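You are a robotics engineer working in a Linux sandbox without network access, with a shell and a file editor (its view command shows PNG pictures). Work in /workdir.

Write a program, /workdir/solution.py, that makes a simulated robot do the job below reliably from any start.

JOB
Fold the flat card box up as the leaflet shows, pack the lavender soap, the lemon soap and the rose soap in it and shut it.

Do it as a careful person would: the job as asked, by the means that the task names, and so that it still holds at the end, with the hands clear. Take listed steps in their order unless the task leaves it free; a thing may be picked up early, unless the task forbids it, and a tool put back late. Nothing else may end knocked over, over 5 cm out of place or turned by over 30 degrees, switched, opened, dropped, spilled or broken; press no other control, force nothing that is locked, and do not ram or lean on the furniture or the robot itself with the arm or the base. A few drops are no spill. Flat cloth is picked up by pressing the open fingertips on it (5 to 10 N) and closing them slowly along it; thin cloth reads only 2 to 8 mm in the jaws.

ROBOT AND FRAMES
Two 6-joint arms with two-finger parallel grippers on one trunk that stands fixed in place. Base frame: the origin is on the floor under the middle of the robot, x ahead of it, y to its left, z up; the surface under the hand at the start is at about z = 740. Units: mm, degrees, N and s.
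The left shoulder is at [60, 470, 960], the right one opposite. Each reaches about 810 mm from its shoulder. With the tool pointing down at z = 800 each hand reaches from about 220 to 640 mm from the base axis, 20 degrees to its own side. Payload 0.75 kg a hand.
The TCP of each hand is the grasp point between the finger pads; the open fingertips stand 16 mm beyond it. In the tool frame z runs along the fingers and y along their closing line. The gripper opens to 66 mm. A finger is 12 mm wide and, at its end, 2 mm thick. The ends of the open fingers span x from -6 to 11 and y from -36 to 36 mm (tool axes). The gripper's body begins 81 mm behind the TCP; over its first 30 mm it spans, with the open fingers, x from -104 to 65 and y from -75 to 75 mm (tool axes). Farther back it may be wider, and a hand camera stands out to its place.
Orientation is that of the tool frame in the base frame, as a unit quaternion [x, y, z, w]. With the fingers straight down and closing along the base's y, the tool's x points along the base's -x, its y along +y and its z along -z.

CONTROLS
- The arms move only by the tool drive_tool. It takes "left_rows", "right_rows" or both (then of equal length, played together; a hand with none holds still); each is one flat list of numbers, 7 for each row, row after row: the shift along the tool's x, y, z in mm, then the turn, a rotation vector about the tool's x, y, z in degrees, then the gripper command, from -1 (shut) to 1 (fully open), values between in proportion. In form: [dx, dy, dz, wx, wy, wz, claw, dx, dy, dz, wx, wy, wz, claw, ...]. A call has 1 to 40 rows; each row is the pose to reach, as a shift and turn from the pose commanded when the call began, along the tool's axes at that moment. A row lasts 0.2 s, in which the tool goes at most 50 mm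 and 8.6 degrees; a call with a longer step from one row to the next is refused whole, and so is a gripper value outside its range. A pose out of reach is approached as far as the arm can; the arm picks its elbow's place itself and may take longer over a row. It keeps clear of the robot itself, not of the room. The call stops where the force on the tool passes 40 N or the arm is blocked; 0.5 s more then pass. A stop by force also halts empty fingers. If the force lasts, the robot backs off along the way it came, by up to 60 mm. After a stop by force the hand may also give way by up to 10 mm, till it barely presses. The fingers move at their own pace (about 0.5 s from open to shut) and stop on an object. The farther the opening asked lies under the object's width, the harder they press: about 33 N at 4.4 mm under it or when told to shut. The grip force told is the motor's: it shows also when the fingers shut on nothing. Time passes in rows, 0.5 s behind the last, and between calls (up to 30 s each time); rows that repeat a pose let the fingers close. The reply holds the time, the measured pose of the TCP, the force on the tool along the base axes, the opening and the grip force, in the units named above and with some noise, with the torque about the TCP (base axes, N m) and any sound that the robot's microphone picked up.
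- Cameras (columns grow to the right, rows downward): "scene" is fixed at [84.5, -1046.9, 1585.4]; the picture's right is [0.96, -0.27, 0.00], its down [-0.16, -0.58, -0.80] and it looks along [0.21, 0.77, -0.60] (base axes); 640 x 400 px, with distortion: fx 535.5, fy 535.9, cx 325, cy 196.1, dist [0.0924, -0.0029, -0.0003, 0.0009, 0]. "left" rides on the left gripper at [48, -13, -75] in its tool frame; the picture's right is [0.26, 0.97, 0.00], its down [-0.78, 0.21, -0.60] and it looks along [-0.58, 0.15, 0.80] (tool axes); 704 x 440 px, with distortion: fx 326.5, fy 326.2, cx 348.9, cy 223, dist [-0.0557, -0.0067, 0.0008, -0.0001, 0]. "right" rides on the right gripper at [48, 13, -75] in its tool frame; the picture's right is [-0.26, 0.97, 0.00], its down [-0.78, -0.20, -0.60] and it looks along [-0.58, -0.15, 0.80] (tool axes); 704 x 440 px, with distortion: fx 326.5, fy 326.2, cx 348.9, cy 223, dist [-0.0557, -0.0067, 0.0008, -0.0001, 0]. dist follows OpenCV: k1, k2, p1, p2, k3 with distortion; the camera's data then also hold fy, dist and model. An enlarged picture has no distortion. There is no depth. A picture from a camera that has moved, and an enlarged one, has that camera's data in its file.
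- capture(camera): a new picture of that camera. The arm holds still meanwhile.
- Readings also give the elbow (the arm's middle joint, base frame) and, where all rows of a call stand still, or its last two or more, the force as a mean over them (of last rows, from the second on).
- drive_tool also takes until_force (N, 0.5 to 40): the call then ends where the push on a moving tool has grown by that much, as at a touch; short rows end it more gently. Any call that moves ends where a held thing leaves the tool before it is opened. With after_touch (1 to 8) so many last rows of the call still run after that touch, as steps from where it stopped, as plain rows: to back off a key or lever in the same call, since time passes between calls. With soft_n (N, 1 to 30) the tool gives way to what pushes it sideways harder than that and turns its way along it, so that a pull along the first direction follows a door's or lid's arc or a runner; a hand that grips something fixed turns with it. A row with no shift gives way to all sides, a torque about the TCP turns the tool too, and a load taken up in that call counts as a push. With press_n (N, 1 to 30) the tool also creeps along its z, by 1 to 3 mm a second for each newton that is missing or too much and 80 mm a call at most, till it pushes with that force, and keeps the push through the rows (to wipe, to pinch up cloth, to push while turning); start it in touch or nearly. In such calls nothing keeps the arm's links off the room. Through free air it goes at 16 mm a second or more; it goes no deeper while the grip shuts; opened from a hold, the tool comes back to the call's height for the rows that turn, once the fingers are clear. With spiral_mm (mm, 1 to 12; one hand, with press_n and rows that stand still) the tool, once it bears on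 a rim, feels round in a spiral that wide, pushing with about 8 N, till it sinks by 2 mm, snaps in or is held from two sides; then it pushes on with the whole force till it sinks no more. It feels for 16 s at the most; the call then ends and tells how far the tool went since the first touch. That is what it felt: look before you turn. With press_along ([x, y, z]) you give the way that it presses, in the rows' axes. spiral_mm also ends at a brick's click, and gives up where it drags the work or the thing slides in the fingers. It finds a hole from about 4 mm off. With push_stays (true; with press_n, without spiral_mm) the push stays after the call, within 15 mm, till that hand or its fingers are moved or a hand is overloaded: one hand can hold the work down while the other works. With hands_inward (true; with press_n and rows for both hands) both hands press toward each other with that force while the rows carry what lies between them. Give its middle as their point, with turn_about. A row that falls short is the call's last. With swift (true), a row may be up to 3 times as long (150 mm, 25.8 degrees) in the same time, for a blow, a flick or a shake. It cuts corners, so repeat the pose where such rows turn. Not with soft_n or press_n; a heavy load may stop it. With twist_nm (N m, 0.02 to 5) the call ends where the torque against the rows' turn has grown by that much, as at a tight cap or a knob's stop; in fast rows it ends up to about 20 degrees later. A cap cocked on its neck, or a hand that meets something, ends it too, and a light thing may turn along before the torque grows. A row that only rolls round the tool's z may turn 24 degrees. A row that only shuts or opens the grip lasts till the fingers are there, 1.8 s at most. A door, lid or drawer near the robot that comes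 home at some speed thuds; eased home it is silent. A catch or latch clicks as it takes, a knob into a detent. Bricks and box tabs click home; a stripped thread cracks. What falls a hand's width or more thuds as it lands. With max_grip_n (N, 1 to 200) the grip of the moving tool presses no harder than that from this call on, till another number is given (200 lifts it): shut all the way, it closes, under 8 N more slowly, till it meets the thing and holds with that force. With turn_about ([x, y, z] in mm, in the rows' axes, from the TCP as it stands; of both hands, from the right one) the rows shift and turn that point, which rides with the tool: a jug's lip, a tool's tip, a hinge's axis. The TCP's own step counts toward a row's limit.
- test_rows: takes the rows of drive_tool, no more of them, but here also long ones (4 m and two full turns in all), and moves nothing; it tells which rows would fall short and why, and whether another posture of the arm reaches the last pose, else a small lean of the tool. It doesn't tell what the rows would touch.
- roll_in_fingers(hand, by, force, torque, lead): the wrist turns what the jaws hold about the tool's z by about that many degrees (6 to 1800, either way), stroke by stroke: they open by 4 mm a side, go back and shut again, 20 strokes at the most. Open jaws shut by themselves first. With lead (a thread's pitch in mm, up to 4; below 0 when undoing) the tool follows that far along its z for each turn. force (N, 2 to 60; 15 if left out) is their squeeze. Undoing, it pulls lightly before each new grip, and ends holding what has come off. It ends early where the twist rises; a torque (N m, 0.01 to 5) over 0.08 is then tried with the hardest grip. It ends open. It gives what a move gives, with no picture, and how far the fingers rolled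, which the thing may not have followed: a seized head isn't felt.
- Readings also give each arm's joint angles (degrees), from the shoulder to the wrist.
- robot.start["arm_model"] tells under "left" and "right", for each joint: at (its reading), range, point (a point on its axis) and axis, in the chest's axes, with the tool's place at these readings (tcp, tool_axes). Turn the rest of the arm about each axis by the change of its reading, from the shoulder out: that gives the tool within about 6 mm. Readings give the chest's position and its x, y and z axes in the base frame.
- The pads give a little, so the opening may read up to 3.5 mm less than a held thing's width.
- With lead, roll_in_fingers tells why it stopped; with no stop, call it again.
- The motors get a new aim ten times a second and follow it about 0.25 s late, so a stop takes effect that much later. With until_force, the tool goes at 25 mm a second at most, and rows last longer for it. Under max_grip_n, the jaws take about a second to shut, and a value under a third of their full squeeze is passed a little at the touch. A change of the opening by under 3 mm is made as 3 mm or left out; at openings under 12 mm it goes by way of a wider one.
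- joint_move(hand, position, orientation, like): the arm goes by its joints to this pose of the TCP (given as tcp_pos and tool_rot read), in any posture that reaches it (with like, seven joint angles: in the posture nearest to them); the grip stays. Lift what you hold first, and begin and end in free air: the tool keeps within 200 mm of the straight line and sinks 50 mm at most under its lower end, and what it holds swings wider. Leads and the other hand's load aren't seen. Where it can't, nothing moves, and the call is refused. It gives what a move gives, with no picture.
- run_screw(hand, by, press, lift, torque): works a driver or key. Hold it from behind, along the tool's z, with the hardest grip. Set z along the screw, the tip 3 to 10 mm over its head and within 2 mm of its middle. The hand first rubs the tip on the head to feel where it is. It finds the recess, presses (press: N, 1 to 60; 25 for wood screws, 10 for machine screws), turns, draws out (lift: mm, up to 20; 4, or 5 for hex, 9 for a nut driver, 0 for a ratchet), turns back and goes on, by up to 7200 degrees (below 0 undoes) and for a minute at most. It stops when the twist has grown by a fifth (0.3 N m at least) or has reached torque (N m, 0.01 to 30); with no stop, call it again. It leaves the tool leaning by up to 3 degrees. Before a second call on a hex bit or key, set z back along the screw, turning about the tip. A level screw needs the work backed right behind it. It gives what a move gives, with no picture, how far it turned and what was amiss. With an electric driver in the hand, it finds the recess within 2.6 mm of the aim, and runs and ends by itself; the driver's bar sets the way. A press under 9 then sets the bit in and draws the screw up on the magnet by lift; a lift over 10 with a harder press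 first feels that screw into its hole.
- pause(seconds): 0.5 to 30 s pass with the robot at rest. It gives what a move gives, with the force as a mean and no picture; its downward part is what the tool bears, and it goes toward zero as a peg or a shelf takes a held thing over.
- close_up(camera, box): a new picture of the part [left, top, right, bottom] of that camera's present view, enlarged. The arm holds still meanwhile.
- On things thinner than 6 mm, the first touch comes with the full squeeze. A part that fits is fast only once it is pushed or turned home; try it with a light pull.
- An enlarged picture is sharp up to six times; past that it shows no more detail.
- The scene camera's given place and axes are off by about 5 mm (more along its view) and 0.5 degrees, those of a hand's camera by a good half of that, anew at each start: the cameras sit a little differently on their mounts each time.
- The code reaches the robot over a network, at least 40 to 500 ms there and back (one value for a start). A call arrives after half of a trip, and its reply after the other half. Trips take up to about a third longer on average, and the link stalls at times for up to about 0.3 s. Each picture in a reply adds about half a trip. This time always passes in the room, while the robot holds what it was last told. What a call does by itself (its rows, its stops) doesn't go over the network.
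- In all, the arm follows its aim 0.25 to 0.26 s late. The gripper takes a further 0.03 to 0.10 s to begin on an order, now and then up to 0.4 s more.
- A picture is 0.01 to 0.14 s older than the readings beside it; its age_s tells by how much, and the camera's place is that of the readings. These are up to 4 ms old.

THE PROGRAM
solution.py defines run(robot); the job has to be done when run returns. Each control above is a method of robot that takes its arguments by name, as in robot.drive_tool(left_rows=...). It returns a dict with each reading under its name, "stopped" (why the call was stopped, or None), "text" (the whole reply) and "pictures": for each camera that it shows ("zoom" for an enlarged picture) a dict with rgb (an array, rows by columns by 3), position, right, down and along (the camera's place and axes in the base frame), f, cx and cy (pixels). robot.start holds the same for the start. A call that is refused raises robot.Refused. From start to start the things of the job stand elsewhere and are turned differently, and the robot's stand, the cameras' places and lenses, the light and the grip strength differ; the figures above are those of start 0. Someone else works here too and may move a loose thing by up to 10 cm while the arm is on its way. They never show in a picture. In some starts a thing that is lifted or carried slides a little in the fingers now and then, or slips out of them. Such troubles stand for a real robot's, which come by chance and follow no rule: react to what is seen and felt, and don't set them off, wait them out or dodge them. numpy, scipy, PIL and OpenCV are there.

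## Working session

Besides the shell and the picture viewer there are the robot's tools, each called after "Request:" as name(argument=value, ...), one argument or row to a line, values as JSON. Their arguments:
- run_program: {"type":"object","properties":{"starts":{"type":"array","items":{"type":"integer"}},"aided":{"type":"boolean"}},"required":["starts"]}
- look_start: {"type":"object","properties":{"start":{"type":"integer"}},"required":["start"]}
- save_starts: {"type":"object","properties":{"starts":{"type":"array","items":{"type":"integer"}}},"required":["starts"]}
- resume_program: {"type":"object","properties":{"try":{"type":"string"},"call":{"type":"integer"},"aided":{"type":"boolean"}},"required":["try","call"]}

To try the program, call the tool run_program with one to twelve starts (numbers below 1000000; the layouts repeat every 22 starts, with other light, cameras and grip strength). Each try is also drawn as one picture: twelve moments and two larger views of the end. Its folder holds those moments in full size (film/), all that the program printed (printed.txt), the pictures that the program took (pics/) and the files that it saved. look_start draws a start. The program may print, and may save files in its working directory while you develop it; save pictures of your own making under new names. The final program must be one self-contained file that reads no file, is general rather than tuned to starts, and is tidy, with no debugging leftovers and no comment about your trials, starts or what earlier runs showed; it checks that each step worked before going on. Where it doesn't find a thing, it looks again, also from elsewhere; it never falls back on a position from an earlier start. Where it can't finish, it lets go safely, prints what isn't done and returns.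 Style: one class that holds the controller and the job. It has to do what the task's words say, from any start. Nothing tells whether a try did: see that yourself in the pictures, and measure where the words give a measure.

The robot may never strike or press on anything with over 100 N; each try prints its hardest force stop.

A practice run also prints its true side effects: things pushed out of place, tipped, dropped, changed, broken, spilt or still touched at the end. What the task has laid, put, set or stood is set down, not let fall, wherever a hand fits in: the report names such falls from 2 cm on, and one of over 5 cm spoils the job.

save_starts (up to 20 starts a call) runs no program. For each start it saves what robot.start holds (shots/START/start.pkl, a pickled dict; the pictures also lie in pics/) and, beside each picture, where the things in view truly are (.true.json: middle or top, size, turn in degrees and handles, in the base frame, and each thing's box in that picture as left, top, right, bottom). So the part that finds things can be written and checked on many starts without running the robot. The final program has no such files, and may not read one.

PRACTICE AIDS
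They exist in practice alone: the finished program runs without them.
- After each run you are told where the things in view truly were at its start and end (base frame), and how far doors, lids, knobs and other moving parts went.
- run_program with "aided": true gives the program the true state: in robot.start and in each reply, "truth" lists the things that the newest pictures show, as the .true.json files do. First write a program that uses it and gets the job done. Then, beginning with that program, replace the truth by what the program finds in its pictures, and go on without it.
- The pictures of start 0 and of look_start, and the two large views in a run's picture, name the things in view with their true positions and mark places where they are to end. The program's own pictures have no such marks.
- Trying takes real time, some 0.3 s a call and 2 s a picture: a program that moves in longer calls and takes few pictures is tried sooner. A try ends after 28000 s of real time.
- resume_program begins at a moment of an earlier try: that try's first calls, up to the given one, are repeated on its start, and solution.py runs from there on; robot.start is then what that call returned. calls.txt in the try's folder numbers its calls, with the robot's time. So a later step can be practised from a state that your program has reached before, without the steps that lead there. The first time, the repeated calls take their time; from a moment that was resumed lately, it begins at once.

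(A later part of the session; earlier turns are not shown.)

```bash
cd /workdir && cat src/3_vis.py src/4_plan.py
```

```text
    # ------------------------------------------------------------------ seeing

    @staticmethod
    def camera_pose(picture):
        pose = shift(*picture['position'])
        pose[:3, :3] = np.transpose([picture['right'], picture['down'], picture['along']])
        return pose

    @staticmethod
    def lens(picture):
        return np.array([[picture['f'], 0, picture['cx']], [0, picture.get('fy', picture['f']), picture['cy']],
                         [0, 0, 1]])

    def develop(self, picture, pose):
        """Straightens a picture and tells the green table from the tan card, whatever the colour cast."""
        lens = self.lens(picture)
        rgb = cv2.undistort(np.ascontiguousarray(picture['rgb']), lens, np.array(picture.get('dist', np.zeros(5))))
        rgb = cv2.GaussianBlur(rgb.astype(np.float32), (0, 0), .7)
        red, green, blue = np.moveaxis(rgb, -1, 0)
        warmth, yellowness = (red - green) / (red + green + 1), (green - blue) / (green + blue + 1)
        plain = (yellowness > .045) & (yellowness < .3) & (green > .5 * np.percentile(green, 85))
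        warmth -= np.percentile(warmth[plain], 8) if plain.any() else 0
        return View(rgb, lens, pose, warmth, plain & (warmth < .03), plain & (warmth > .04) & (warmth < .22))

    def capture(self, camera):
        picture = self.robot.capture(camera=camera)['pictures'][camera]
        if camera not in HANDS:
            return self.develop(picture, self.camera_pose(picture))
        self.joints[camera] = self.ik(camera, self.camera_pose(picture) @ inv(self.mount0[camera]))
        return self.develop(picture, self.tool(camera) @ self.mount[camera])

    @staticmethod
    def project(lens, pose, points):
        local = apply(inv(pose), points)
        return local[..., :2] / np.maximum(local[..., 2:], 10) * lens.diagonal()[:2] + lens[:2, 2]

    @staticmethod
    def sample(image, pixels):
        return map_coordinates(image.astype(np.float32), [pixels[..., 1], pixels[..., 0]], order=1)

    def from_above(self, view, image):
        """An image of a view, laid on the map of the table."""
        return self.sample(image, self.project(view.lens, view.pose, MAP.reshape(-1, 3))).reshape(MAP.shape[:2])

    def footprint(self, box, eye=1e6 * UP):
        """The squares of the map that the card hides from an eye."""
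        covered = np.zeros(MAP.shape[:2], np.uint8)
        for name, frame in self.panel_frames(box).items():
            rays = apply(frame, LOCAL[name]) - eye
            corners = eye + rays * (box[2, 3] - eye[2]) / np.minimum(rays[:, 2:], -30)
            cv2.fillPoly(covered, [np.round((corners - MAP[0, 0])[:, 1::-1] / CELL * 16).astype(np.int32)], 1, shift=4)
        return covered > 0

    def find_card(self, views, headings):
        """The pose in which the card's outline best parts card from table in these views, and how well."""
        seen = sum(self.from_above(v, v.card) - self.from_above(v, v.table) for v in views).clip(-1, 1)
        middle, half, found = np.array(MAP.shape[:2]) // 2, 85, []
        eye = views[0].pose[:3, 3] - self.box[:3, 3] + MAP[tuple(middle)]
        for turn in headings:
            depth = distance_map(~self.footprint(shift(*MAP[tuple(middle)]) @ rz(turn), eye))
            depth = depth[middle[0] - half:middle[0] + half + 1, middle[1] - half:middle[1] + half + 1]
            pattern = np.where(abs(depth) < 35, np.sign(depth), .1 * (depth > 0))
            score = cv2.filter2D(seen, -1, pattern, borderType=cv2.BORDER_CONSTANT) / abs(pattern).sum()
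            best = np.unravel_index(score.argmax(), score.shape)
            found.append((score[best], turn, *MAP[best][:2]))
        score, turn, x, y = max(found)
        return shift(x, y, self.box[2, 3]) @ rz(turn), score

    def rim(self, frames, points=RIM_POINT, chosen=slice(None)):
        """Points given in the frames of the rim's panels, in the base frame."""
        return apply(np.array(list(frames.values()))[RIM_PANEL[chosen]], points[:, None])[:, 0]

    def silhouette(self, view, frames):
        """The rim's samples on the card's silhouette: numbers, points, pixels and outward normals."""
        def pixels(points):
            return self.project(view.lens, view.pose, self.rim(frames, points))

        middle, face = pixels(RIM_POINT), np.array([0, 0, CARD / 2])
        normals = unit((pixels(RIM_POINT + RIM_ALONG) - middle)[:, ::-1] * [1, -1])
        normals *= np.sign(((pixels(RIM_POINT + RIM_OUT) - middle) * normals).sum(1))[:, None]
        points = RIM_POINT + face * np.sign(((pixels(RIM_POINT + face) - middle) * normals).sum(1))[:, None]
        covered = np.zeros(view.warmth.shape, np.uint8)
        for name, frame in frames.items():
            corners = self.project(view.lens, view.pose, apply(frame, np.vstack([LOCAL[name] + face,
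                                                                                 LOCAL[name] - face])))
            cv2.fillConvexPoly(covered, cv2.convexHull(np.round(corners).astype(np.int32)), 1)
        places = pixels(points)
        free = sum(self.sample(covered, places + step * normals) for step in (3, 6)) == 0
        chosen = np.flatnonzero(free & (places > 0).all(1) & (places < covered.shape[::-1]).all(1))
        return chosen, points[chosen], places[chosen], normals[chosen]

    def borders(self, view, frames, reach):
        """Pairs the silhouette's samples with borders of card and table within reach."""
        chosen, points, places, normals = self.silhouette(view, frames)
        steps = np.arange(-reach - 4, reach + 4.1, .5)
        lines = places[:, None] + normals[:, None] * steps[:, None]
        warmth = self.sample(view.warmth, lines)
        drop = (warmth[:, 6:-10] - warmth[:, 10:-6]) * (
            self.sample(view.card, lines[:, :-16]) * self.sample(view.table, lines[:, 16:]) > .5)
        best, row = drop[:, 1:-1].argmax(1) + 1, np.arange(len(drop))
        before, peak, after = (drop[row, best + k] for k in (-1, 0, 1))
        offsets = steps[best + 8] + np.clip((before - after) / (4 * (before - 2 * peak + after) - 1e-9), -.25, .25)
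        good = peak > .015
        return chosen[good], points[good], (places + normals * offsets[:, None])[good], normals[good]

    def fit_card(self, views, box, leeway, hinges=(), reaches=(24, 14, 8, 4, 3)):
        """Fits the box's pose and the hinges whose angles are given to its silhouette in views.

        leeway says how far the pose may stray in each of its six ways.
        Returns the pose, the angles and the number of samples that agree."""
        guess = np.r_[np.zeros(6), [hinges[name] for name in hinges]]
        spread, x, errors = np.r_[leeway, np.full(len(hinges), 15)], guess, np.zeros(0)

        def frames(x):
            return self.panel_frames(box @ to_pose(x[:6]), **dict(zip(hinges, x[6:])))

        def residuals(x):
            placed = frames(x)
            return np.concatenate([((self.project(v.lens, v.pose, self.rim(placed, points, chosen)) - pixels)
                                    * normals).sum(1) for v, (chosen, points, pixels, normals) in zip(views, pairs)])

        for reach in reaches:
            pairs = [self.borders(view, frames(x), reach) for view in views]
            soft = max(reach / 6, .5)
            x = least_squares(lambda x: np.r_[np.arcsinh(residuals(x) / soft) * 2, (x - guess) / spread * 3], x,
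                              loss='cauchy' if reach < 20 else 'linear', f_scale=3, x_scale=spread, max_nfev=12).x
            errors = residuals(x)
        return box @ to_pose(x[:6]), dict(zip(hinges, x[6:])), (abs(errors) < 1.2).sum()

    def viewpoints(self, hand, points, near=210, far=330, count=2000):
        """Free postures in which a hand's camera faces points, and the share of them that each sees."""
        middle, uniform, other = points.mean(0), self.random.uniform, OTHER[hand]
        poses = pointing(heading(middle - SHOULDER[hand]) + uniform(-75, 75, count), uniform(0, 55, count),
                         uniform(-170, 170, count))
        cameras = poses @ self.mount[hand]
        gaze = unit(cameras[:, :3, 2] - uniform(0, .3, (count, 1)) * cameras[:, :3, 1])
        poses[:, :3, 3] = (middle + uniform(-30, 30, (count, 3)) - gaze * uniform(near, far, (count, 1))
                           - cameras[:, :3, 3])
        q = self.ik(hand, poses)
        q = q[(self.ease(q) > 8) & (gaze[:, 2] < -.65)]
        q = q[np.minimum(self.clearance(hand, q, OPEN, self.panel_frames()), self.apart(hand, q, OPEN)) > 35]
        cameras, (lens, size) = self.fk(hand, q) @ self.mount[hand], self.optics[hand]
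        pixels = self.project(lens, cameras, points)
        seen = ((pixels > 10) & (pixels < np.subtract(size, 10))).all(-1)
        eyes = cameras[:, None, :3, 3]
        rays = points - eyes
        seen &= (eyes + rays * (PLATE_TOP - eyes[..., 2:]) / rays[..., 2:])[..., 0] > PLATE_FRONT
        seen &= points[:, 0] > PLATE_FRONT
        seen &= (pixels[..., 1] < .62 * size[1]) | (abs(pixels[..., 0] / size[0] - .5) < .1)
        own, radii = self.spheres(hand, q, OPEN)
        for centres, sizes in ((own[:, :len(FINGERS)], radii[:len(FINGERS)] + 3),
                               self.spheres(other, self.wanted(other), self.gap[other])):
            along = np.maximum(unit(rays) @ np.swapaxes(centres - eyes, -1, -2), 0)
            seen &= (((centres - eyes) ** 2).sum(-1)[:, None] - along ** 2 > sizes ** 2).all(-1)
        return q, seen.mean(1)

    def outer_rim(self):
        """Some points of the card's silhouette as seen from straight above."""
        frames = self.panel_frames()
        points = self.rim(frames)
        return points[self.lookup(distance_map(~self.footprint(self.box)), points) < 6][::5]

    def survey(self, hand, count=7):
        """Pictures of the flat blank from postures that differ much: the joints' readings, views and fits."""
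        q, share = self.viewpoints(hand, self.outer_rim())
        q = q[share > .7 * share.max(initial=0)]
        if len(q) < count:
            raise Trouble('the blank cannot be seen well enough')
        chosen = [q[q[:, 5].argmin()]]
        while len(chosen) < count:
            chosen.append(q[np.linalg.norm((q[:, None] - chosen) * [2, 1.5, 1, 1, 1, .6], axis=-1).min(1).argmax()])
        found = []
        for posture in sorted(chosen, key=lambda posture: posture[5]):
            self.travel(hand, Way(self.fk(hand, posture), OPEN))
            view = self.capture(hand)
            box, _ = self.find_card([view], heading(self.box[:3, 0]) + np.arange(-12, 13, 3))
            box, _, agreeing = self.fit_card([view], box, [100, 100, 50, 20, 20, 30], reaches=(36, 24, 14, 8, 4, 3, 3))
            if agreeing > 80:
                found.append((hand, self.joints[hand], view, inv(view.pose) @ box))
        if len(found) < 4:
            raise Trouble('the blank is not where it seemed to be')
        self.park(hand)
        return found

    def calibrate(self, sightings, touches=()):
        """Finds the joints' offsets, the cameras' mounts and the blank's pose that explain what was seen and felt."""
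        ahead, start = shift(0, 0, 150), self.box

        def unpack(x):
            self.box = start @ shift(*x[:3]) @ rz(x[3])
            for hand, (offset, mount) in zip(HANDS, x[4:].reshape(2, 2, 6)):
                self.offset[hand], self.mount[hand] = offset, self.mount0[hand] @ to_pose(mount)

        def residuals(x):
            unpack(x)
            errors = [to_vector(inv(self.fk(h, q + self.offset[h]) @ self.mount[h] @ ahead) @ self.box
                                @ inv(sighted) @ ahead) * [2, 2, 2, 8, 8, 8] for h, q, _, sighted in sightings]
            heights = [apply(self.fk(h, q + self.offset[h]), TIP)[2] - self.box[2, 3] - CARD for h, q in touches]
            return np.r_[np.ravel(errors), np.multiply(heights, 5), x[4:] / np.tile([1, 1, 1, 2, 2, 2, 3, 3, 4, .4, .4, .4], 2),
                         (self.box[2, 3] - TABLE) / 3]

        fit = least_squares(residuals, np.zeros(28), loss='soft_l1', f_scale=2)
        unpack(fit.x)
        return np.median(abs(fit.fun[:6 * len(sightings)]))

    def map_table(self, views):
        """Maps the free top of the table, and the tall white leaflet on it."""
        free, white = self.footprint(self.box), np.zeros(MAP.shape[:2], bool)
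        for view in views:
            low, high = view.rgb.min(-1), view.rgb.max(-1)
            free |= self.from_above(view, view.table) > .9
            white |= self.from_above(view, ~view.table & ~view.card & (low > .75 * high)
                                     & (low > .6 * np.percentile(high, 85))) > .5
        free = distance_map(distance_map(free) < 12) < -12
        top = cv2.fillConvexPoly(np.zeros(free.shape, np.uint8),
                                 cv2.convexHull(np.argwhere(free)[:, ::-1].astype(np.int32)), 1) > 0
        self.room = distance_map(~free & ~(top & (MAP[..., 0] < PLATE_FRONT + 15)))
        white = distance_map(distance_map(white & ~free) < 30) < -30
        broad = distance_map(distance_map(white) < -65) < 100
        self.tall = distance_map(broad & ~free & (MAP[..., 0] > PLATE_FRONT + 100) & (distance_map(top) < 120))

    def get_bearings(self):
        """Finds the blank, learns the true places of hands and cameras from it, and maps the table."""
        views = [self.develop(p, self.camera_pose(p)) for p in [self.robot.start['pictures']['scene']]]
        for hand in HANDS:
            self.settle(hand, self.ik(hand, self.park_pose(hand)))
        views.append(self.capture('scene'))
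        self.box, score = self.find_card(views, range(0, 360, 4))
        if score < .3:
            self.box, score = self.find_card(views + [self.capture(hand) for hand in HANDS], range(0, 360, 4))
        self.tall = distance_map((distance_map(self.footprint(self.box)) > 90) & (MAP[..., 0] > PLATE_FRONT + 100))
        sightings = self.survey('right') + self.survey('left')
        error = self.calibrate(sightings)
        if error > 2:
            raise Trouble('the cameras do not agree on where the blank lies')
        views += [view._replace(pose=self.box @ inv(sighted)) for _, _, view, sighted in sightings]
        self.map_table(views)
        self.calibrate(sightings, [(hand, self.touch_floor(hand)) for hand in HANDS])
        return views, sightings, error

    # ------------------------------------------------------------------ choosing how to do a step

    def postures(self, hand, poses, gaps, forces, panels=None, tips=6):
        """For poses in the base frame: the joints' true and commanded angles, and the margin that they leave."""
        q = self.ik(hand, poses)
        margin = self.ease(q)
        commanded, good = q.copy(), margin > 0
        gaps, forces = np.broadcast_to(gaps, margin.shape), np.broadcast_to(forces, margin.shape + (3,))
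        commanded[good] += self.yielding(hand, q[good], forces[good])
        margin[good] = np.min([margin[good], self.ease(commanded[good]) + 15, self.off_robot(hand, commanded[good]),
                               self.clearance(hand, q[good], gaps[good], panels, tips)], axis=0)
        return q, commanded, margin

    def card_room(self, box, **angles):
        """How far the card keeps from the robot's plate and from the things on the table."""
        points = self.rim(self.panel_frames(box, **angles))
        above = np.maximum(points[:, 2] - PLATE_TOP, PLATE_BOTTOM - points[:, 2] + box[2, 3] - TABLE + 4)
        plate = np.maximum(points[:, 0] - PLATE_FRONT, 4 * above)
        beside = np.where(points[:, 2] < box[2, 3] + 40, self.lookup(self.room, points), self.lookup(self.tall, points))
        return min(plate.min(), beside.min() + 8)

    def presses(self, hand, box, spots, count, tilt=50):
        """Random poses within reach, the steepest first, in which shut fingers press on spots of the box's floor."""
        uniform, tries = self.random.uniform, 8 * count
        points = apply(box, [(x, y, CARD) for x, y in spots])[self.random.integers(len(spots), size=tries)]
        outward = heading(points - SHOULDER[hand])
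        sway = uniform(-1, 1, tries) * uniform(60, 180, tries)
        poses = tip_at(points, pointing(outward + sway, uniform(0, tilt, tries), sway + uniform(-180, 180, tries)))
        poses = poses[self.ease(self.ik(hand, poses)) > 8][:count]
        return poses[poses[:, 2, 2].argsort()]

    @staticmethod
    def bracing(force, pinch, tip=0.):
        """The force with which one hand holds the card against the other's."""
        return np.multiply(force, [-1, -1, 0]) * (.9 if tip else .6) - (0 if tip else 18 if pinch else 22) * UP

    def holds(self, hand, box, spots, keys, moving):
        """Poses in which a hand may hold the card down during keys: poses, margins, true and commanded spheres."""
        poses = self.presses(hand, box, spots, 400) if spots else box @ self.wall_grips()
        if box is self.box and hand in self.holding and self.pinching[hand] != bool(spots) and (not spots or min(
                np.linalg.norm(apply(inv(box) @ self.holding[hand], TIP)[:2] - spots, axis=1)) < 22):
            poses = np.concatenate([[self.holding[hand]], poses])
        force = box[:3, :3] @ self.bracing(max((key.force for key in keys), key=np.linalg.norm), not spots)
        q, commanded, margin = self.postures(hand, poses, 0 if spots else 36, force, self.panel_frames(box),
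                                             10 if spots else 14)
        for key in keys[::3]:
            panels = {name: frame for name, frame in self.panel_frames(box, **key.angles).items() if name in moving}
            good = margin > 0
            margin[good] = np.minimum(margin[good], self.clearance(hand, q[good], 0, panels, 10))
        good = margin > 0
        return (inv(box) @ poses[good], margin[good], self.spheres(hand, q[good], 0)[0],
                self.spheres(hand, commanded[good], OPEN)[0])

    def best_plan(self, box, step, enough=10.):
        """The first way of doing a step that leaves enough margin, or else the widest."""
        best, options = Plan(0., None, None, None, False), step.options
        card = min(self.card_room(box, **key.angles) for key in options[0][0][::2])
        still = {name: frame for name, frame in self.panel_frames(box).items() if name not in step.moving}
        poses, gaps, forces = (np.array([[key[i] for key in keys] for keys, _ in options]) for i in range(3))
        for hand in sorted(HANDS, key=lambda hand: hand in self.holding) if card > 0 else ():
            reached = np.flatnonzero(self.ease(self.ik(hand, box @ poses)).min(1) > best.margin)
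            q, commanded, margins = self.postures(hand, box @ poses[reached], gaps[reached],
                                                  forces[reached] @ box[:3, :3].T, still)
            margins, known = np.minimum(margins.min(1), min(card, enough)), {}
            for i in np.argsort(-margins, kind='stable')[:40]:
                keys, spots = options[reached[i]]
                if margins[i] <= best.margin:
                    break
                if str(spots) not in known:
                    known[str(spots)] = self.holds(OTHER[hand], box, spots, keys, step.moving)
                holds, room, true, pressed = known[str(spots)]
                own, forced = self.spheres(hand, q[i], gaps[reached[i]])[0], self.spheres(hand, commanded[i], OPEN)[0]
                live = np.arange(len(holds))
                room = np.minimum(room, margins[i])
                for k in np.roll(range(len(keys)), 6)[::2]:
                    room[live] = np.min([room[live], self.between(true[live], own[k]) - 6,
                                         self.between(pressed[live], forced[k], links_only=True)], axis=0)
                    live = live[room[live] > best.margin]
                if len(live):
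                    pick = live[room[live].argmax()]
                    best = Plan(room[pick], hand, keys, holds[pick], not spots)
            if best.margin >= enough:
                break
        return best

    # ------------------------------------------------------------------ working on the card

    def press(self, hand, pose, force=22.):
        """Sets shut fingers down in a pose given in the box's frame, and presses."""
        pose = self.box @ pose
        self.travel(hand, Way(shift(0, 0, 25) @ pose, 0))
        self.move({hand: [Way(shift(0, 0, 3) @ pose, 0)]})
        self.move({hand: [Way(pose, 0, -2 * UP), Way(pose, 0, -force * UP)]}, speed=15)
        self.holding[hand], self.pinching[hand] = pose, False

    def pinch(self, hand, pose):
        """Takes an upright wall from above, in a pose given in the box's frame."""
        pose = self.box @ pose
        self.travel(hand, Way(shift(0, 0, 50) @ pose, 36))
        self.move({hand: [Way(pose, 36), Way(pose, 0), Way(pose, 0)]}, max_grip_n=200)
        self.holding[hand], self.pinching[hand] = pose, True

    def let_go(self, *hands):
        """Takes hands that hold the card off it."""
        for hand in hands or HANDS:
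            if self.holding.pop(hand, None) is not None:
                pose, (gap, rise) = self.tool(hand), (30, 50) if self.pinching[hand] else (0, 25)
                self.move({hand: [Way(pose, 0), Way(pose, gap), Way(shift(0, 0, rise) @ pose, gap)]})

    def touch_floor(self, hand):
        """The joints' readings with the fingertips resting on the box's floor."""
        poses = self.presses(hand, self.box, [(30, 0), (30, 50), (-30, 50)], 400, tilt=35)
        margin = self.postures(hand, poses, 0, np.zeros(3), tips=10)[2] - 200 * poses[:, 2, 2]
        self.press(hand, inv(self.box) @ poses[margin.argmax()], force=6)
        joints = self.joints[hand]
        self.let_go()
        self.park(hand)
        return joints

    def follow(self, hand, keys, limit=8.):
        """Takes a hand through keys while the other braces the card; returns the lag at each tracked key."""
        other, turn, extra, lags, pending, braces = OTHER[hand], self.box[:3, :3], 0., [], [], []
        for key, following in zip(keys, keys[1:] + [None]):
            if not key.speed:
                self.read(self.robot.pause(seconds=4))
                continue
            track = np.zeros(3) if key.track is None else turn @ key.track
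            pending.append(Way(self.box @ key.pose, key.gap, turn @ key.force + extra * track))
            if other in self.holding:
                pivot = self.box @ shift(0, np.sign(key.tip) * PANELS['front wall'].hinge[1], 0)
                braces.append(Way(pivot @ rx(-key.tip) @ inv(pivot) @ self.holding[other], 0,
                                  self.bracing(pending[-1].force, self.pinching[other], key.tip)))
            if key.track is None and following and (following.speed, following.squeeze) == (key.speed, key.squeeze):
                continue
            self.move({hand: pending, other: braces} if braces else {hand: pending}, key.speed, max_grip_n=key.squeeze)
            if key.track is not None:
                q, tip = self.wanted(hand), apply(pending[-1].pose, TIP)
                give = (apply(self.fk(hand, q + self.yielding(hand, q, track)), TIP) - tip) @ track
                lags.append((tip - apply(self.tool(hand), TIP)) @ track)
                extra = np.clip(extra + .8 * lags[-1] / give, -limit / 4, limit)
            self.note(hand, key, extra)
            pending, braces = [], []
        return lags

    def note(self, hand, key, extra):
        pass

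    def perform(self, plan, look=True):
        other = OTHER[plan.hand]
        self.let_go(plan.hand)
        if other not in self.holding or abs(self.holding[other] - self.box @ plan.hold).max() > .01:
            self.let_go(other)
            if min(self.apart(other, np.array([self.wanted(other), self.ik(other, self.box @ plan.hold)]), OPEN)) < 60:
                self.park(*HANDS if self.tool(other)[2, 3] > self.tool(plan.hand)[2, 3] else [plan.hand])
            (self.pinch if plan.pinch else self.press)(other, plan.hold)
        if look:
            self.look(plan.hand)
        self.travel(plan.hand, Way(self.box @ plan.keys[0].pose, plan.keys[0].gap))
        return self.follow(plan.hand, plan.keys)

    def view_from(self, hand, points, judge=None, **limits):
        """Takes a free hand to where its camera sees points well, and takes a picture."""
        q, share = self.viewpoints(hand, points, **limits)
        if not len(q):
            raise Trouble('there is no place to look from')
        merit = share - np.linalg.norm((q - self.wanted(hand)) * [2, 2, 1.5, 1, 1, 1], axis=1) / 1200
        if judge:
            merit += judge((self.fk(hand, q) @ self.mount[hand])[:, :3, 3])
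        self.travel(hand, Way(self.fk(hand, q[merit.argmax()]), OPEN))
        return self.capture(hand)

    def locate(self, view, hinge=None):
        """Corrects the box's pose, and one hinge's angle, from a view; returns the number of samples that agree."""
        leeway, guesses = [15, 15, .3, .1, .1, 4], [{}]
        if hinge:
            guesses = [{hinge: max(0, self.angles[hinge] + more)} for more in (0, -10, 10, -20, -32, -48, -70, -180)]
        fits = [self.fit_card([view], self.box, leeway, guess, (10, 6, 4, 3)) for guess in guesses]
        self.angles.update(max(fits, key=lambda fit: fit[2])[1])
        found = self.find_card([view], heading(self.box[:3, 0]) + np.arange(-30, 31, 3))[0]
        fits += [self.fit_card([view], box, leeway, {hinge: self.angles[hinge]} if hinge else {})
                 for box in (self.box, found)]
        box, angles, agreeing = max(fits, key=lambda fit: fit[2])
        self.box = shift(*box[:2, 3], self.box[2, 3]) @ rz(heading(box[:3, 0]))
        self.angles.update(angles)
        return agreeing

    def look(self, hand, hinge=None):
        """Looks at the card with a free hand; a wall is seen from within, so that its edge stands against the table."""
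        def from_within(eyes):
            local = apply(inv(self.panel_frames()[hinge]), eyes) - [LENGTH[hinge], 0, 0]
            return -np.maximum(abs(heading(local[:, ::2]) - 28) - 14, 0) / 40

        points = self.outer_rim()
        if hinge:
            own = np.isin(RIM_PANEL, [NAMES.index(name) for name in CHAINS.get(hinge, [hinge])])
            points = np.vstack([points[::2], *(self.rim(self.panel_frames(**{hinge: angle}))[own][::5]
                                               for angle in (0, self.angles[hinge]))])
        return self.locate(self.view_from(hand, points, hinge and from_within), hinge)
```

```bash
cd /workdir && cat src/5_fold.py src/6_move.py src/7_pack.py
```

```text
    # ------------------------------------------------------------------ the ways of folding

    def crease(self, name):
        """A panel's hinge in the box's frame."""
        return self.panel_frames(np.eye(4))[PANELS[name].parent] @ LINK[name]

    def round_crease(self, name, along, flip, gap, entry, lean, sway):
        """A maker of keys that put the outer fingertip on the outermost panel of those on a level hinge.

        A key is given by that panel's slope and the distance from its own hinge. At a flat panel the tool
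        is square to the edge and leans by entry; as it rises the tool takes on the given lean and sway."""
        hinge, chain = self.crease(name), CHAINS.get(name, {name: 1})

        def bent(slope):
            elastic = min(slope / sum(chain.values()), ELASTIC)
            angles = {part: elastic * weight for part, weight in chain.items()}
            return {**angles, name: slope - sum(angles.values()) + elastic}

        def key(slope, radius, push=0., fold=0., speed=60., tracked=False, panel=None, tip=0.):
            share = np.clip((slope - 28) / 70, 0, 1)
            frame = self.panel_frames(np.eye(4), **bent(slope))[list(chain)[-1]]
            orientation = hinge @ rx(share * sway) @ pointing(180, entry + share * (lean - entry), flip)
            finger = np.sign(orientation[:3, 1] @ hinge[:3, 0])
            return Key(tip_at(apply(frame, [radius, along, -CARD / 2]), orientation, gap, finger), gap,
                       frame[:3, :3] @ [-push, 0, fold], speed, bent(slope if panel is None else panel),
                       frame[:3, 2] if tracked else None, tip=tip)
        return key

    def wall_options(self, name, top, rest, push, fold, tip=0.):
        """Ways to raise a wall by the far edge of its outermost panel, up to a slope.

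        The fingertip has to get under a flat panel's edge. Either the other hand tips the box by a wall
        for that, or the panel is first lifted by friction till its crease sets a little."""
        chain, options = CHAINS.get(name, [name]), []
        now, length = sum(self.angles[part] for part in chain), sum(LENGTH[part] for part in chain)
        pace, slack, depth = 14 + length / 7, 950 / length, 6 + length / 27
        edge = INNER_EDGE if name == 'front wall' else LENGTH[list(chain)[-1]]
        reach = EXTENT[NAMES.index(list(chain)[-1]), 1, 1] - 13
        for (lean, sway), along, flip, gap in product(((6, 0), (6, 20), (6, -20), (28, 0), (24, 20), (24, -20)),
                                                      (0, -reach, reach, -22, 22), (90, -90), (40., 62.)[bool(tip):]):
            key = self.round_crease(name, along, flip, gap, 18 if tip else 6, lean, sway)
            against = [key(0, edge + 6, 0, -3, 30), key(0, edge, push / 4, -4, 20), key(0, edge, push, -5, 20),
                       key(0, edge, push, -1, 20), key(6, edge, push, fold * .4, pace)]
            if tip and now < 45:
                above = key(now + 4 * slack, edge + 20, panel=now)
                keys = [above, above._replace(tip=tip), key(slack / 4, edge + 14, tip=tip),
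                        key(slack / 4, edge, speed=25., tip=tip), key(slack / 4, edge, push, speed=25., tip=tip),
                        key(slack, edge, push, fold / 2, pace, tip=tip / 2)]
            else:
                keys = [key(now + slack / 2, edge + 40, panel=now), key(max(now - slack, 4), edge + 12, panel=now)]
                if now < 5:
                    keys += [*against, *(key(26 * k, edge, push, fold * more, pace) for k, more in
                                         ((.5, .7), (.75, .9), (1, 1), (.65, .3), (.3, -.2))),
                             key(8, edge + 10, speed=30.)]
                keys += against if now < 45 else [key(now - slack, edge - 4, panel=now)]
            if now < 45:
                keys += [key(14, edge - depth / 8, push, fold * .7, pace, True),
                         key(34, edge - depth / 4, push * .9, fold, pace, True),
                         key(54, edge - depth / 2, push * .65, fold, pace, True)]
            keys += [key(slope, edge - depth, 0, fold, 2 * pace, True) for slope in (*np.linspace(max(now, 76), top, 4), top)]
            keys += [key(top, edge - depth, 0, fold, 0), *(key(slope, edge - depth) for slope in np.linspace(top, rest, 4)[1:]),
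                     key(rest - slack, edge - depth, panel=rest), key(rest - slack, edge + 40, panel=rest)]
            line = apply(self.crease(name), [(x, along * .8, 0) for x in range(-150, -40, 20)])[:, :2]
            options.append((keys, None if tip else [tuple(spot) for spot in line.round()]))
        return options

    def twist_options(self, name, top, rest, spot, headings, holds):
        """Ways to pinch a panel at a spot and to turn it with the wrist.

        The tool comes from one of the headings in the panel's plane, on the side that lies higher.
        top and rest give the hinges' angles at the end of the fold and once the card has sprung back."""
        upper = np.sign(self.crease(name)[2, 1] + .1)
        now, options = {part: self.angles[part] for part in top}, []

        def stages(a, b, count):
            return [{part: a[part] + t * (b[part] - a[part]) for part in a} for t in np.linspace(0, 1, count)]

        for head, flip in product(headings, (90, -90)):
            grip = tip_at([spot[0], upper * spot[1], 0], rz(upper * head) @ ry(-90) @ rz(flip))

            def key(angles, gap=0., back=0., speed=60.):
                return Key(self.panel_frames(np.eye(4), **angles)[name] @ grip @ shift(0, 0, -back), gap,
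                           np.zeros(3), speed, angles)

            wide = 34 if 'ear' in name else 50
            options.append(([key(now, wide, 40), key(now, wide), *map(key, stages(now, top, 9)), key(top, speed=0),
                             *map(key, stages(top, rest, 4)[1:]), key(rest, wide - 12), key(rest, wide - 12, 40)], holds))
        return options

    def roll_options(self):
        """Ways to roll the wall top and the inner wall over with the leading finger, and to pinch them home."""
        hinge, options, chain = self.crease('front wall'), [], CHAINS['front wall']
        for along, flip, sway in product((0, -40, 40), (90, -90), (0, -20, 20, -35, 35)):
            orientation = hinge @ rx(sway) @ pointing(180, 0, flip)
            inner = -np.sign(orientation[:3, 1] @ hinge[:3, 0])

            def rolling(angles, radius, fold=0., pull=0., off=0., gap=46.):
                frame = self.panel_frames(np.eye(4), **dict(zip(chain, angles)))['inner wall']
                return Key(tip_at(apply(frame, [radius, along, -CARD / 2 - off]), orientation, gap, inner), gap,
                           frame[:3, :3] @ [pull, 0, fold], 40., dict(zip(chain, angles)),
                           frame[:3, 2] if fold > 4 else None)

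            def straddling(gap, height, press=0., speed=25.):
                return Key(tip_at(apply(hinge, [-3.5 - gap / 2 - max(0, gap - 20) / 2.4, along, height]), orientation,
                                  gap, inner), gap, -press * UP, speed, dict.fromkeys(chain, 90))

            now = [self.angles[name] for name in chain]
            keys = [rolling(now, 70, off=45), rolling(now, 25, off=40), rolling((70, 8, 6), 18, 2, off=18),
                    rolling((90, 10, 8), 15, 4, off=5), rolling((90, 40, 12), 17, 8), rolling((87, 70, 13), 17, 9, -2),
                    rolling((85, 94, 14), 17, 10, -2), rolling((88, 92, 22), 30, 7, 3, gap=42.),
                    rolling((88, 90, 45), 36, 6, 4, gap=40.), straddling(38, 12, 7), straddling(38, 2, 9),
                    straddling(36, 5), straddling(20, 5), straddling(0, 5), straddling(0, 5, speed=0),
                    straddling(20, 5, speed=20.), straddling(20, 80, speed=60.)]
            options.append((keys, FLOOR_SPOTS))
        return options

    # ------------------------------------------------------------------ moving the box

    def wall_grips(self):
        """Poses, in the box's frame, in which the jaws take an upright wall from above."""
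        spots = {name: (25, 0) for name in ('side+', 'side-') if abs(self.angles[name] - 90) < 20}
        if self.angles['inner wall'] > 80:
            spots = {'front wall': (18, 3.5), **spots}
        return np.array([tip_at(apply(self.crease(name) @ ry(-self.angles[name]), [height, along, inward]),
                                self.crease(name) @ ry(90 - self.angles[name]) @ rx(sway) @ pointing(180, 0, flip))
                         for (name, (height, inward)), sway, along, flip in product(
                             spots.items(), (0, -18, 18, -36, 36), (0, -35, 35, -60, 60), (90, -90))])

    def way_to(self, goal):
        """A hand and its pose on the card that can take the box to a goal: by a wall, or else by pressing."""
        boxes, best = [blend(self.box, goal, t) for t in np.linspace(0, 1, 5)], (3., None, None)
        if min(map(self.card_room, boxes[1:])) < min(5, self.card_room(self.box)):
            return None
        grips = self.wall_grips()
        for hand in HANDS:
            poses = grips if len(grips) else inv(self.box) @ self.presses(hand, self.box, [(0, 0)], 200, tilt=20)
            if len(poses):
                margin = np.min([self.postures(hand, box @ poses, 36 * bool(len(grips)), np.zeros(3),
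                                               self.panel_frames(box), 14)[2] for box in boxes], axis=0).clip(max=10)
                best = max(best, (margin.max(), hand, poses[margin.argmax()]), key=lambda way: way[0])
        return best[1:] if best[1] else None

    def carry(self, hand, grip, goal):
        """Takes the box to a new place by one of its walls."""
        self.pinch(hand, grip)
        self.move({hand: [Way(shift(0, 0, 2) @ blend(self.box, goal, t) @ grip, 0) for t in np.linspace(0, 1, 5)]
                   + [Way(goal @ grip, 0)]}, speed=70, turn=15)
        self.box = goal
        self.let_go()

    def slide(self, hand, hold, goal, force=12.):
        """Pushes the flat blank to a new place with the fingertips pressed on it."""
        self.press(hand, hold, force)
        start, pull = apply(self.tool(hand), TIP), np.zeros(3)
        wanted = goal[:3, 3] - self.box[:3, 3]
        for attempt in range(4):
            lag = (start + wanted - apply(self.tool(hand), TIP)) * [1, 1, 0]
            if np.linalg.norm(lag) < 4:
                break
            pull += .3 * force * unit(lag) if attempt == 0 else .15 * lag.clip(-12, 12)
            self.move({hand: [Way(goal @ hold, 0, pull - force * UP)]}, speed=40)
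        self.box = shift(*(apply(self.tool(hand), TIP) - start)[:2], 0) @ self.box
        self.let_go()

    def places(self):
        """Poses that the box might be given, those that suit both arms first."""
        now = heading(self.box[:3, 0])
        turns = now + np.arange(-48, 49, 12) if len(self.wall_grips()) else [now]
        found = np.array(list(product(range(250, 470, 15), range(-240, 121, 20), turns)), float)
        effort = (np.linalg.norm((found - [350, -20, 0]) * [1, 1, 2.5], axis=1)
                  + np.linalg.norm((found - [*self.box[:2, 3], now]) * [1, 1, 2.5], axis=1) / 2)
        return (shift(x, y, self.box[2, 3]) @ rz(turn) for x, y, turn in found[effort.argsort()])

    def arrange(self, planner, step):
        """Plans a step, and first moves the box if the step cannot be done where it lies."""
        for _ in range(3):
            plan = planner(self.box, step)
            if plan.margin > 3:
                return plan
            found, tried = [], 0
            for goal in self.places():
                if self.card_room(goal) > 12:
                    margin, tried = planner(goal, step).margin, tried + 1
                    if margin > 4 and (way := self.way_to(goal)):
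                        found.append((margin, goal, way))
                    if found and found[-1][0] >= 10 or len(found) > 12 or tried > 400:
                        break
            if not found:
                break
            _, goal, (hand, pose) = max(found, key=lambda option: option[0])
            self.let_go()
            self.park(OTHER[hand])
            (self.carry if len(self.wall_grips()) else self.slide)(hand, pose, goal)
            self.look(hand)
        raise Trouble('there is no place for the box where the hands can work on it')

    # ------------------------------------------------------------------ the soaps

    def soap_scores(self, view, name, poses):
        """How well a view shows a soap whose top lies in these poses: by its outline and its ends' hue."""
        light = np.log(view.rgb + 4)

        def colours(points):
            pixels = np.round(self.project(view.lens, view.pose, apply(poses, points))).astype(int)
            return light[pixels[..., 1].clip(0, len(light) - 1), pixels[..., 0].clip(0, light.shape[1] - 1)]

        outline = np.array([(x, y, 0) for x in (-30, -15, 0, 15, 30) for y in (-23, 23)]
                           + [(x, y, 0) for x in (-37.5, 37.5) for y in (-15, 0, 15)])
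        outward = np.trunc(outline / SOAP * 2)
        facing = apply(inv(poses), view.pose[:3, 3]) @ outward.T > abs(outline * outward).sum(1) + 15
        foot = outline - facing[..., None] * SOAP[2] * UP
        within = colours(foot + np.where(facing[..., None], 4 * UP - outward, -2.5 * outward))
        contrast = np.linalg.norm(within - colours(foot + 2.5 * outward), axis=-1)
        band = colours([(x, y, 0) for x in (-14, 0, 14) for y in (-18, -10, 10, 18)])
        white = np.sort(band, 1)[:, 6:].mean(1)
        score = np.tanh(contrast / .35).mean(1) * np.clip(2 - 6 * (white - np.sort(band, 1)[:, 2]).max(1), 0, 1)
        for side in (-1, 1):
            ends = colours([(side * x, y, 0) for x in (25, 29, 33) for y in (-17, 0, 17)]).mean(1) - white
            tint = ends[:, ::2] - ends[:, 1:2]
            score *= (np.clip((28 - abs((heading(tint) - HUES[name] + 180) % 360 - 180)) / 10, 0, 1)
                      * np.clip(np.linalg.norm(tint, axis=1) / .02, 0, 1) * (ends[:, 1] > -.4))
        return score

    def find_soaps(self, view, base=BOARD):
        """The poses of the tops of the soaps that a view shows, if they lie so high above the table."""
        red, green, blue = np.moveaxis(view.rgb / (np.median(view.rgb[view.table], 0) if view.table.any() else 128), -1, 0)
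        pale = (green > .85) & (red > 1.02 * green) & (blue > 1.04 * green)
        points = MAP.reshape(-1, 3) * [1, 1, 0] + (self.box[2, 3] + base + SOAP[2]) * UP
        points = points[(self.sample(pale, self.project(view.lens, view.pose, points)) > .5)
                        & (self.lookup(self.tall, points) > 0) & (self.lookup(self.room, points) > -70)]
        rough = np.tile(rz(np.arange(0, 180, 10)), (len(points), 1, 1))
        rough[:, :3, 3] = np.repeat(points, 18, 0)
        found, soaps = [], {}
        for name in HUES if len(points) else ():
            poses = rough
            for step in (2, 1, .5, 0):
                scores = self.soap_scores(view, name, poses)
                best = poses[scores.argmax()]
                poses = np.array([best @ shift(x, y, 0) @ rz(turn)
                                  for x, y, turn in product(np.arange(-2, 3) * step, repeat=3)])
            found.append((scores.max(), name, best))
        for score, name, pose in sorted(found, key=lambda soap: -soap[0]):
            if score > .55 and all(np.linalg.norm((pose - other)[:3, 3]) > 35 for other in soaps.values()):
                soaps[name] = pose
        return soaps

    def see_soap(self, view, name):
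        """Notes the soaps that a hand's view shows outside the box, and tells whether this one is among them."""
        soaps = self.find_soaps(view)
        if name in soaps:
            ring = apply(soaps[name], [(x, y, -SOAP[2]) for x, y in product((-30, 0, 30), (-33, 33))])
            if self.sample(view.table, self.project(view.lens, view.pose, ring)).mean() > .6:
                soaps[name] = self.find_soaps(view, 0).get(name, shift(0, 0, -BOARD) @ soaps[name])
        self.soaps.update({other: pose for other, pose in soaps.items() if other not in self.packed})
        return name in soaps

    def seek_soap(self, name):
        """Looks for a soap where it was last seen, then where the scene camera shows it, then all round."""
        def places():
            if name in self.soaps:
                yield self.soaps.pop(name)[:3, 3]
            self.park(*HANDS)
            if pose := [pose for other, pose in self.find_soaps(self.capture('scene')).items() if other == name]:
                yield pose[0][:3, 3]
            yield from apply(self.box, [(x, y, 30) for y in (300, 180, 420, 0) for x in (0, 170, -170)])

        for place in places():
            hand = min(HANDS, key=lambda hand: np.linalg.norm(place - SHOULDER[hand]))
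            self.park(OTHER[hand])
            square = place + np.array([(x, y, 0) for x, y in product(range(-80, 81, 40), repeat=2)])
            if place[0] > PLATE_FRONT and self.see_soap(self.view_from(hand, square, near=190, far=280), name):
                return
        raise Trouble(f'the {name} soap is not to be seen')

    def soap_plan(self, box, name):
        """The steepest grip with which a hand can take a soap to a free slot of the box; its keys are the two poses."""
        top, grips = self.soaps[name], []
        for tilt, lean, end, flip in product((0, 15, 28, 38, 46, 52, 57), (0, 7, -7, 12, -12), (0, 180), (0, 180)):
            back = np.clip(tilt - 25, 0, 24)
            grips.append((tilt + 2.5 * abs(lean), rz(end) @ tip_at([-back, 0, 7.5 - SOAP[2]],
                                                                 rx(lean) @ pointing(0, tilt, flip))))
        efforts, grips = map(np.array, zip(*grips))
        packed = [box @ pose for pose in self.packed.values()]
        outline = np.array([(x, y, -10) for x, y in product(np.linspace(-37, 37, 7), (-23, 0, 23))])
        slots = [slot @ rz(turn) for slot in box @ SLOTS for turn in (0, 180)
                 if all(self.off_soap(other, apply(slot, outline)).min() > 12 for other in packed)]
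        slots = slots[:2] if len(packed) < 2 and slots else slots
        panels, best = self.panel_frames(box), (-np.inf, Plan(0., None, None, None, False))

        def margins(hand, poses, gap, rise):
            q, _, margin = self.postures(hand, np.array([poses, shift(0, 0, rise) @ poses]), gap, np.zeros(3), panels, 10)
            for other in packed:
                centres, radii = self.spheres(hand, np.nan_to_num(q), gap)
                margin = np.minimum(margin, (self.off_soap(other, centres) - radii).min(-1))
            return margin.min(0)

        for hand in HANDS:
            taking = margins(hand, top @ grips, OPEN, 55)
            for slot in slots if taking.max() > 0 else ():
                margin = np.minimum(taking, margins(hand, slot @ grips, 54, 70))
                merit = np.where(margin > 0, 6 * np.minimum(margin, 10) - efforts, -np.inf)
                i = merit.argmax()
                if merit[i] > best[0]:
                    best = merit[i], Plan(margin[i], hand, (top @ grips[i], slot @ grips[i]), inv(box) @ slot, False)
        return best[1]

    def pack(self, name):
        """Takes a soap and sets it down in the box."""
        self.seek_soap(name)
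        plan, seen = self.arrange(self.soap_plan, name), self.soaps[name]
        hand, (take, put), gap = plan.hand, plan.keys, SOAP[1] - 10
        self.park(OTHER[hand])
        self.travel(hand, Way(shift(0, 0, 55) @ take, OPEN))
        self.move({hand: [Way(take, OPEN)]})
        self.move({hand: [Way(take, gap)] * 4}, max_grip_n=200)
        if abs(self.reply[hand + '_opening'] - SOAP[1]) > 5:
            self.move({hand: [Way(take, OPEN), Way(shift(0, 0, 55) @ take, OPEN)]})
            raise Trouble(f'the {name} soap is not between the fingers')
        del self.soaps[name]
        self.move({hand: [Way(shift(0, 0, 55) @ take, gap)]})
        self.travel(hand, Way(shift(0, 0, 70) @ put, gap))
        if self.reply[hand + '_opening'] < SOAP[1] - 6:
            raise Trouble(f'the {name} soap has slipped out')
        self.move({hand: [Way(shift(0, 0, 8) @ put, gap)]})
        self.move({hand: [Way(put, gap), Way(put, gap, -4 * UP), Way(put, gap)]}, speed=15)
        self.move({hand: [Way(put, 54), Way(put, 54), Way(shift(0, 0, 70) @ put, 54)]})
        self.packed[name] = plan.hold
```

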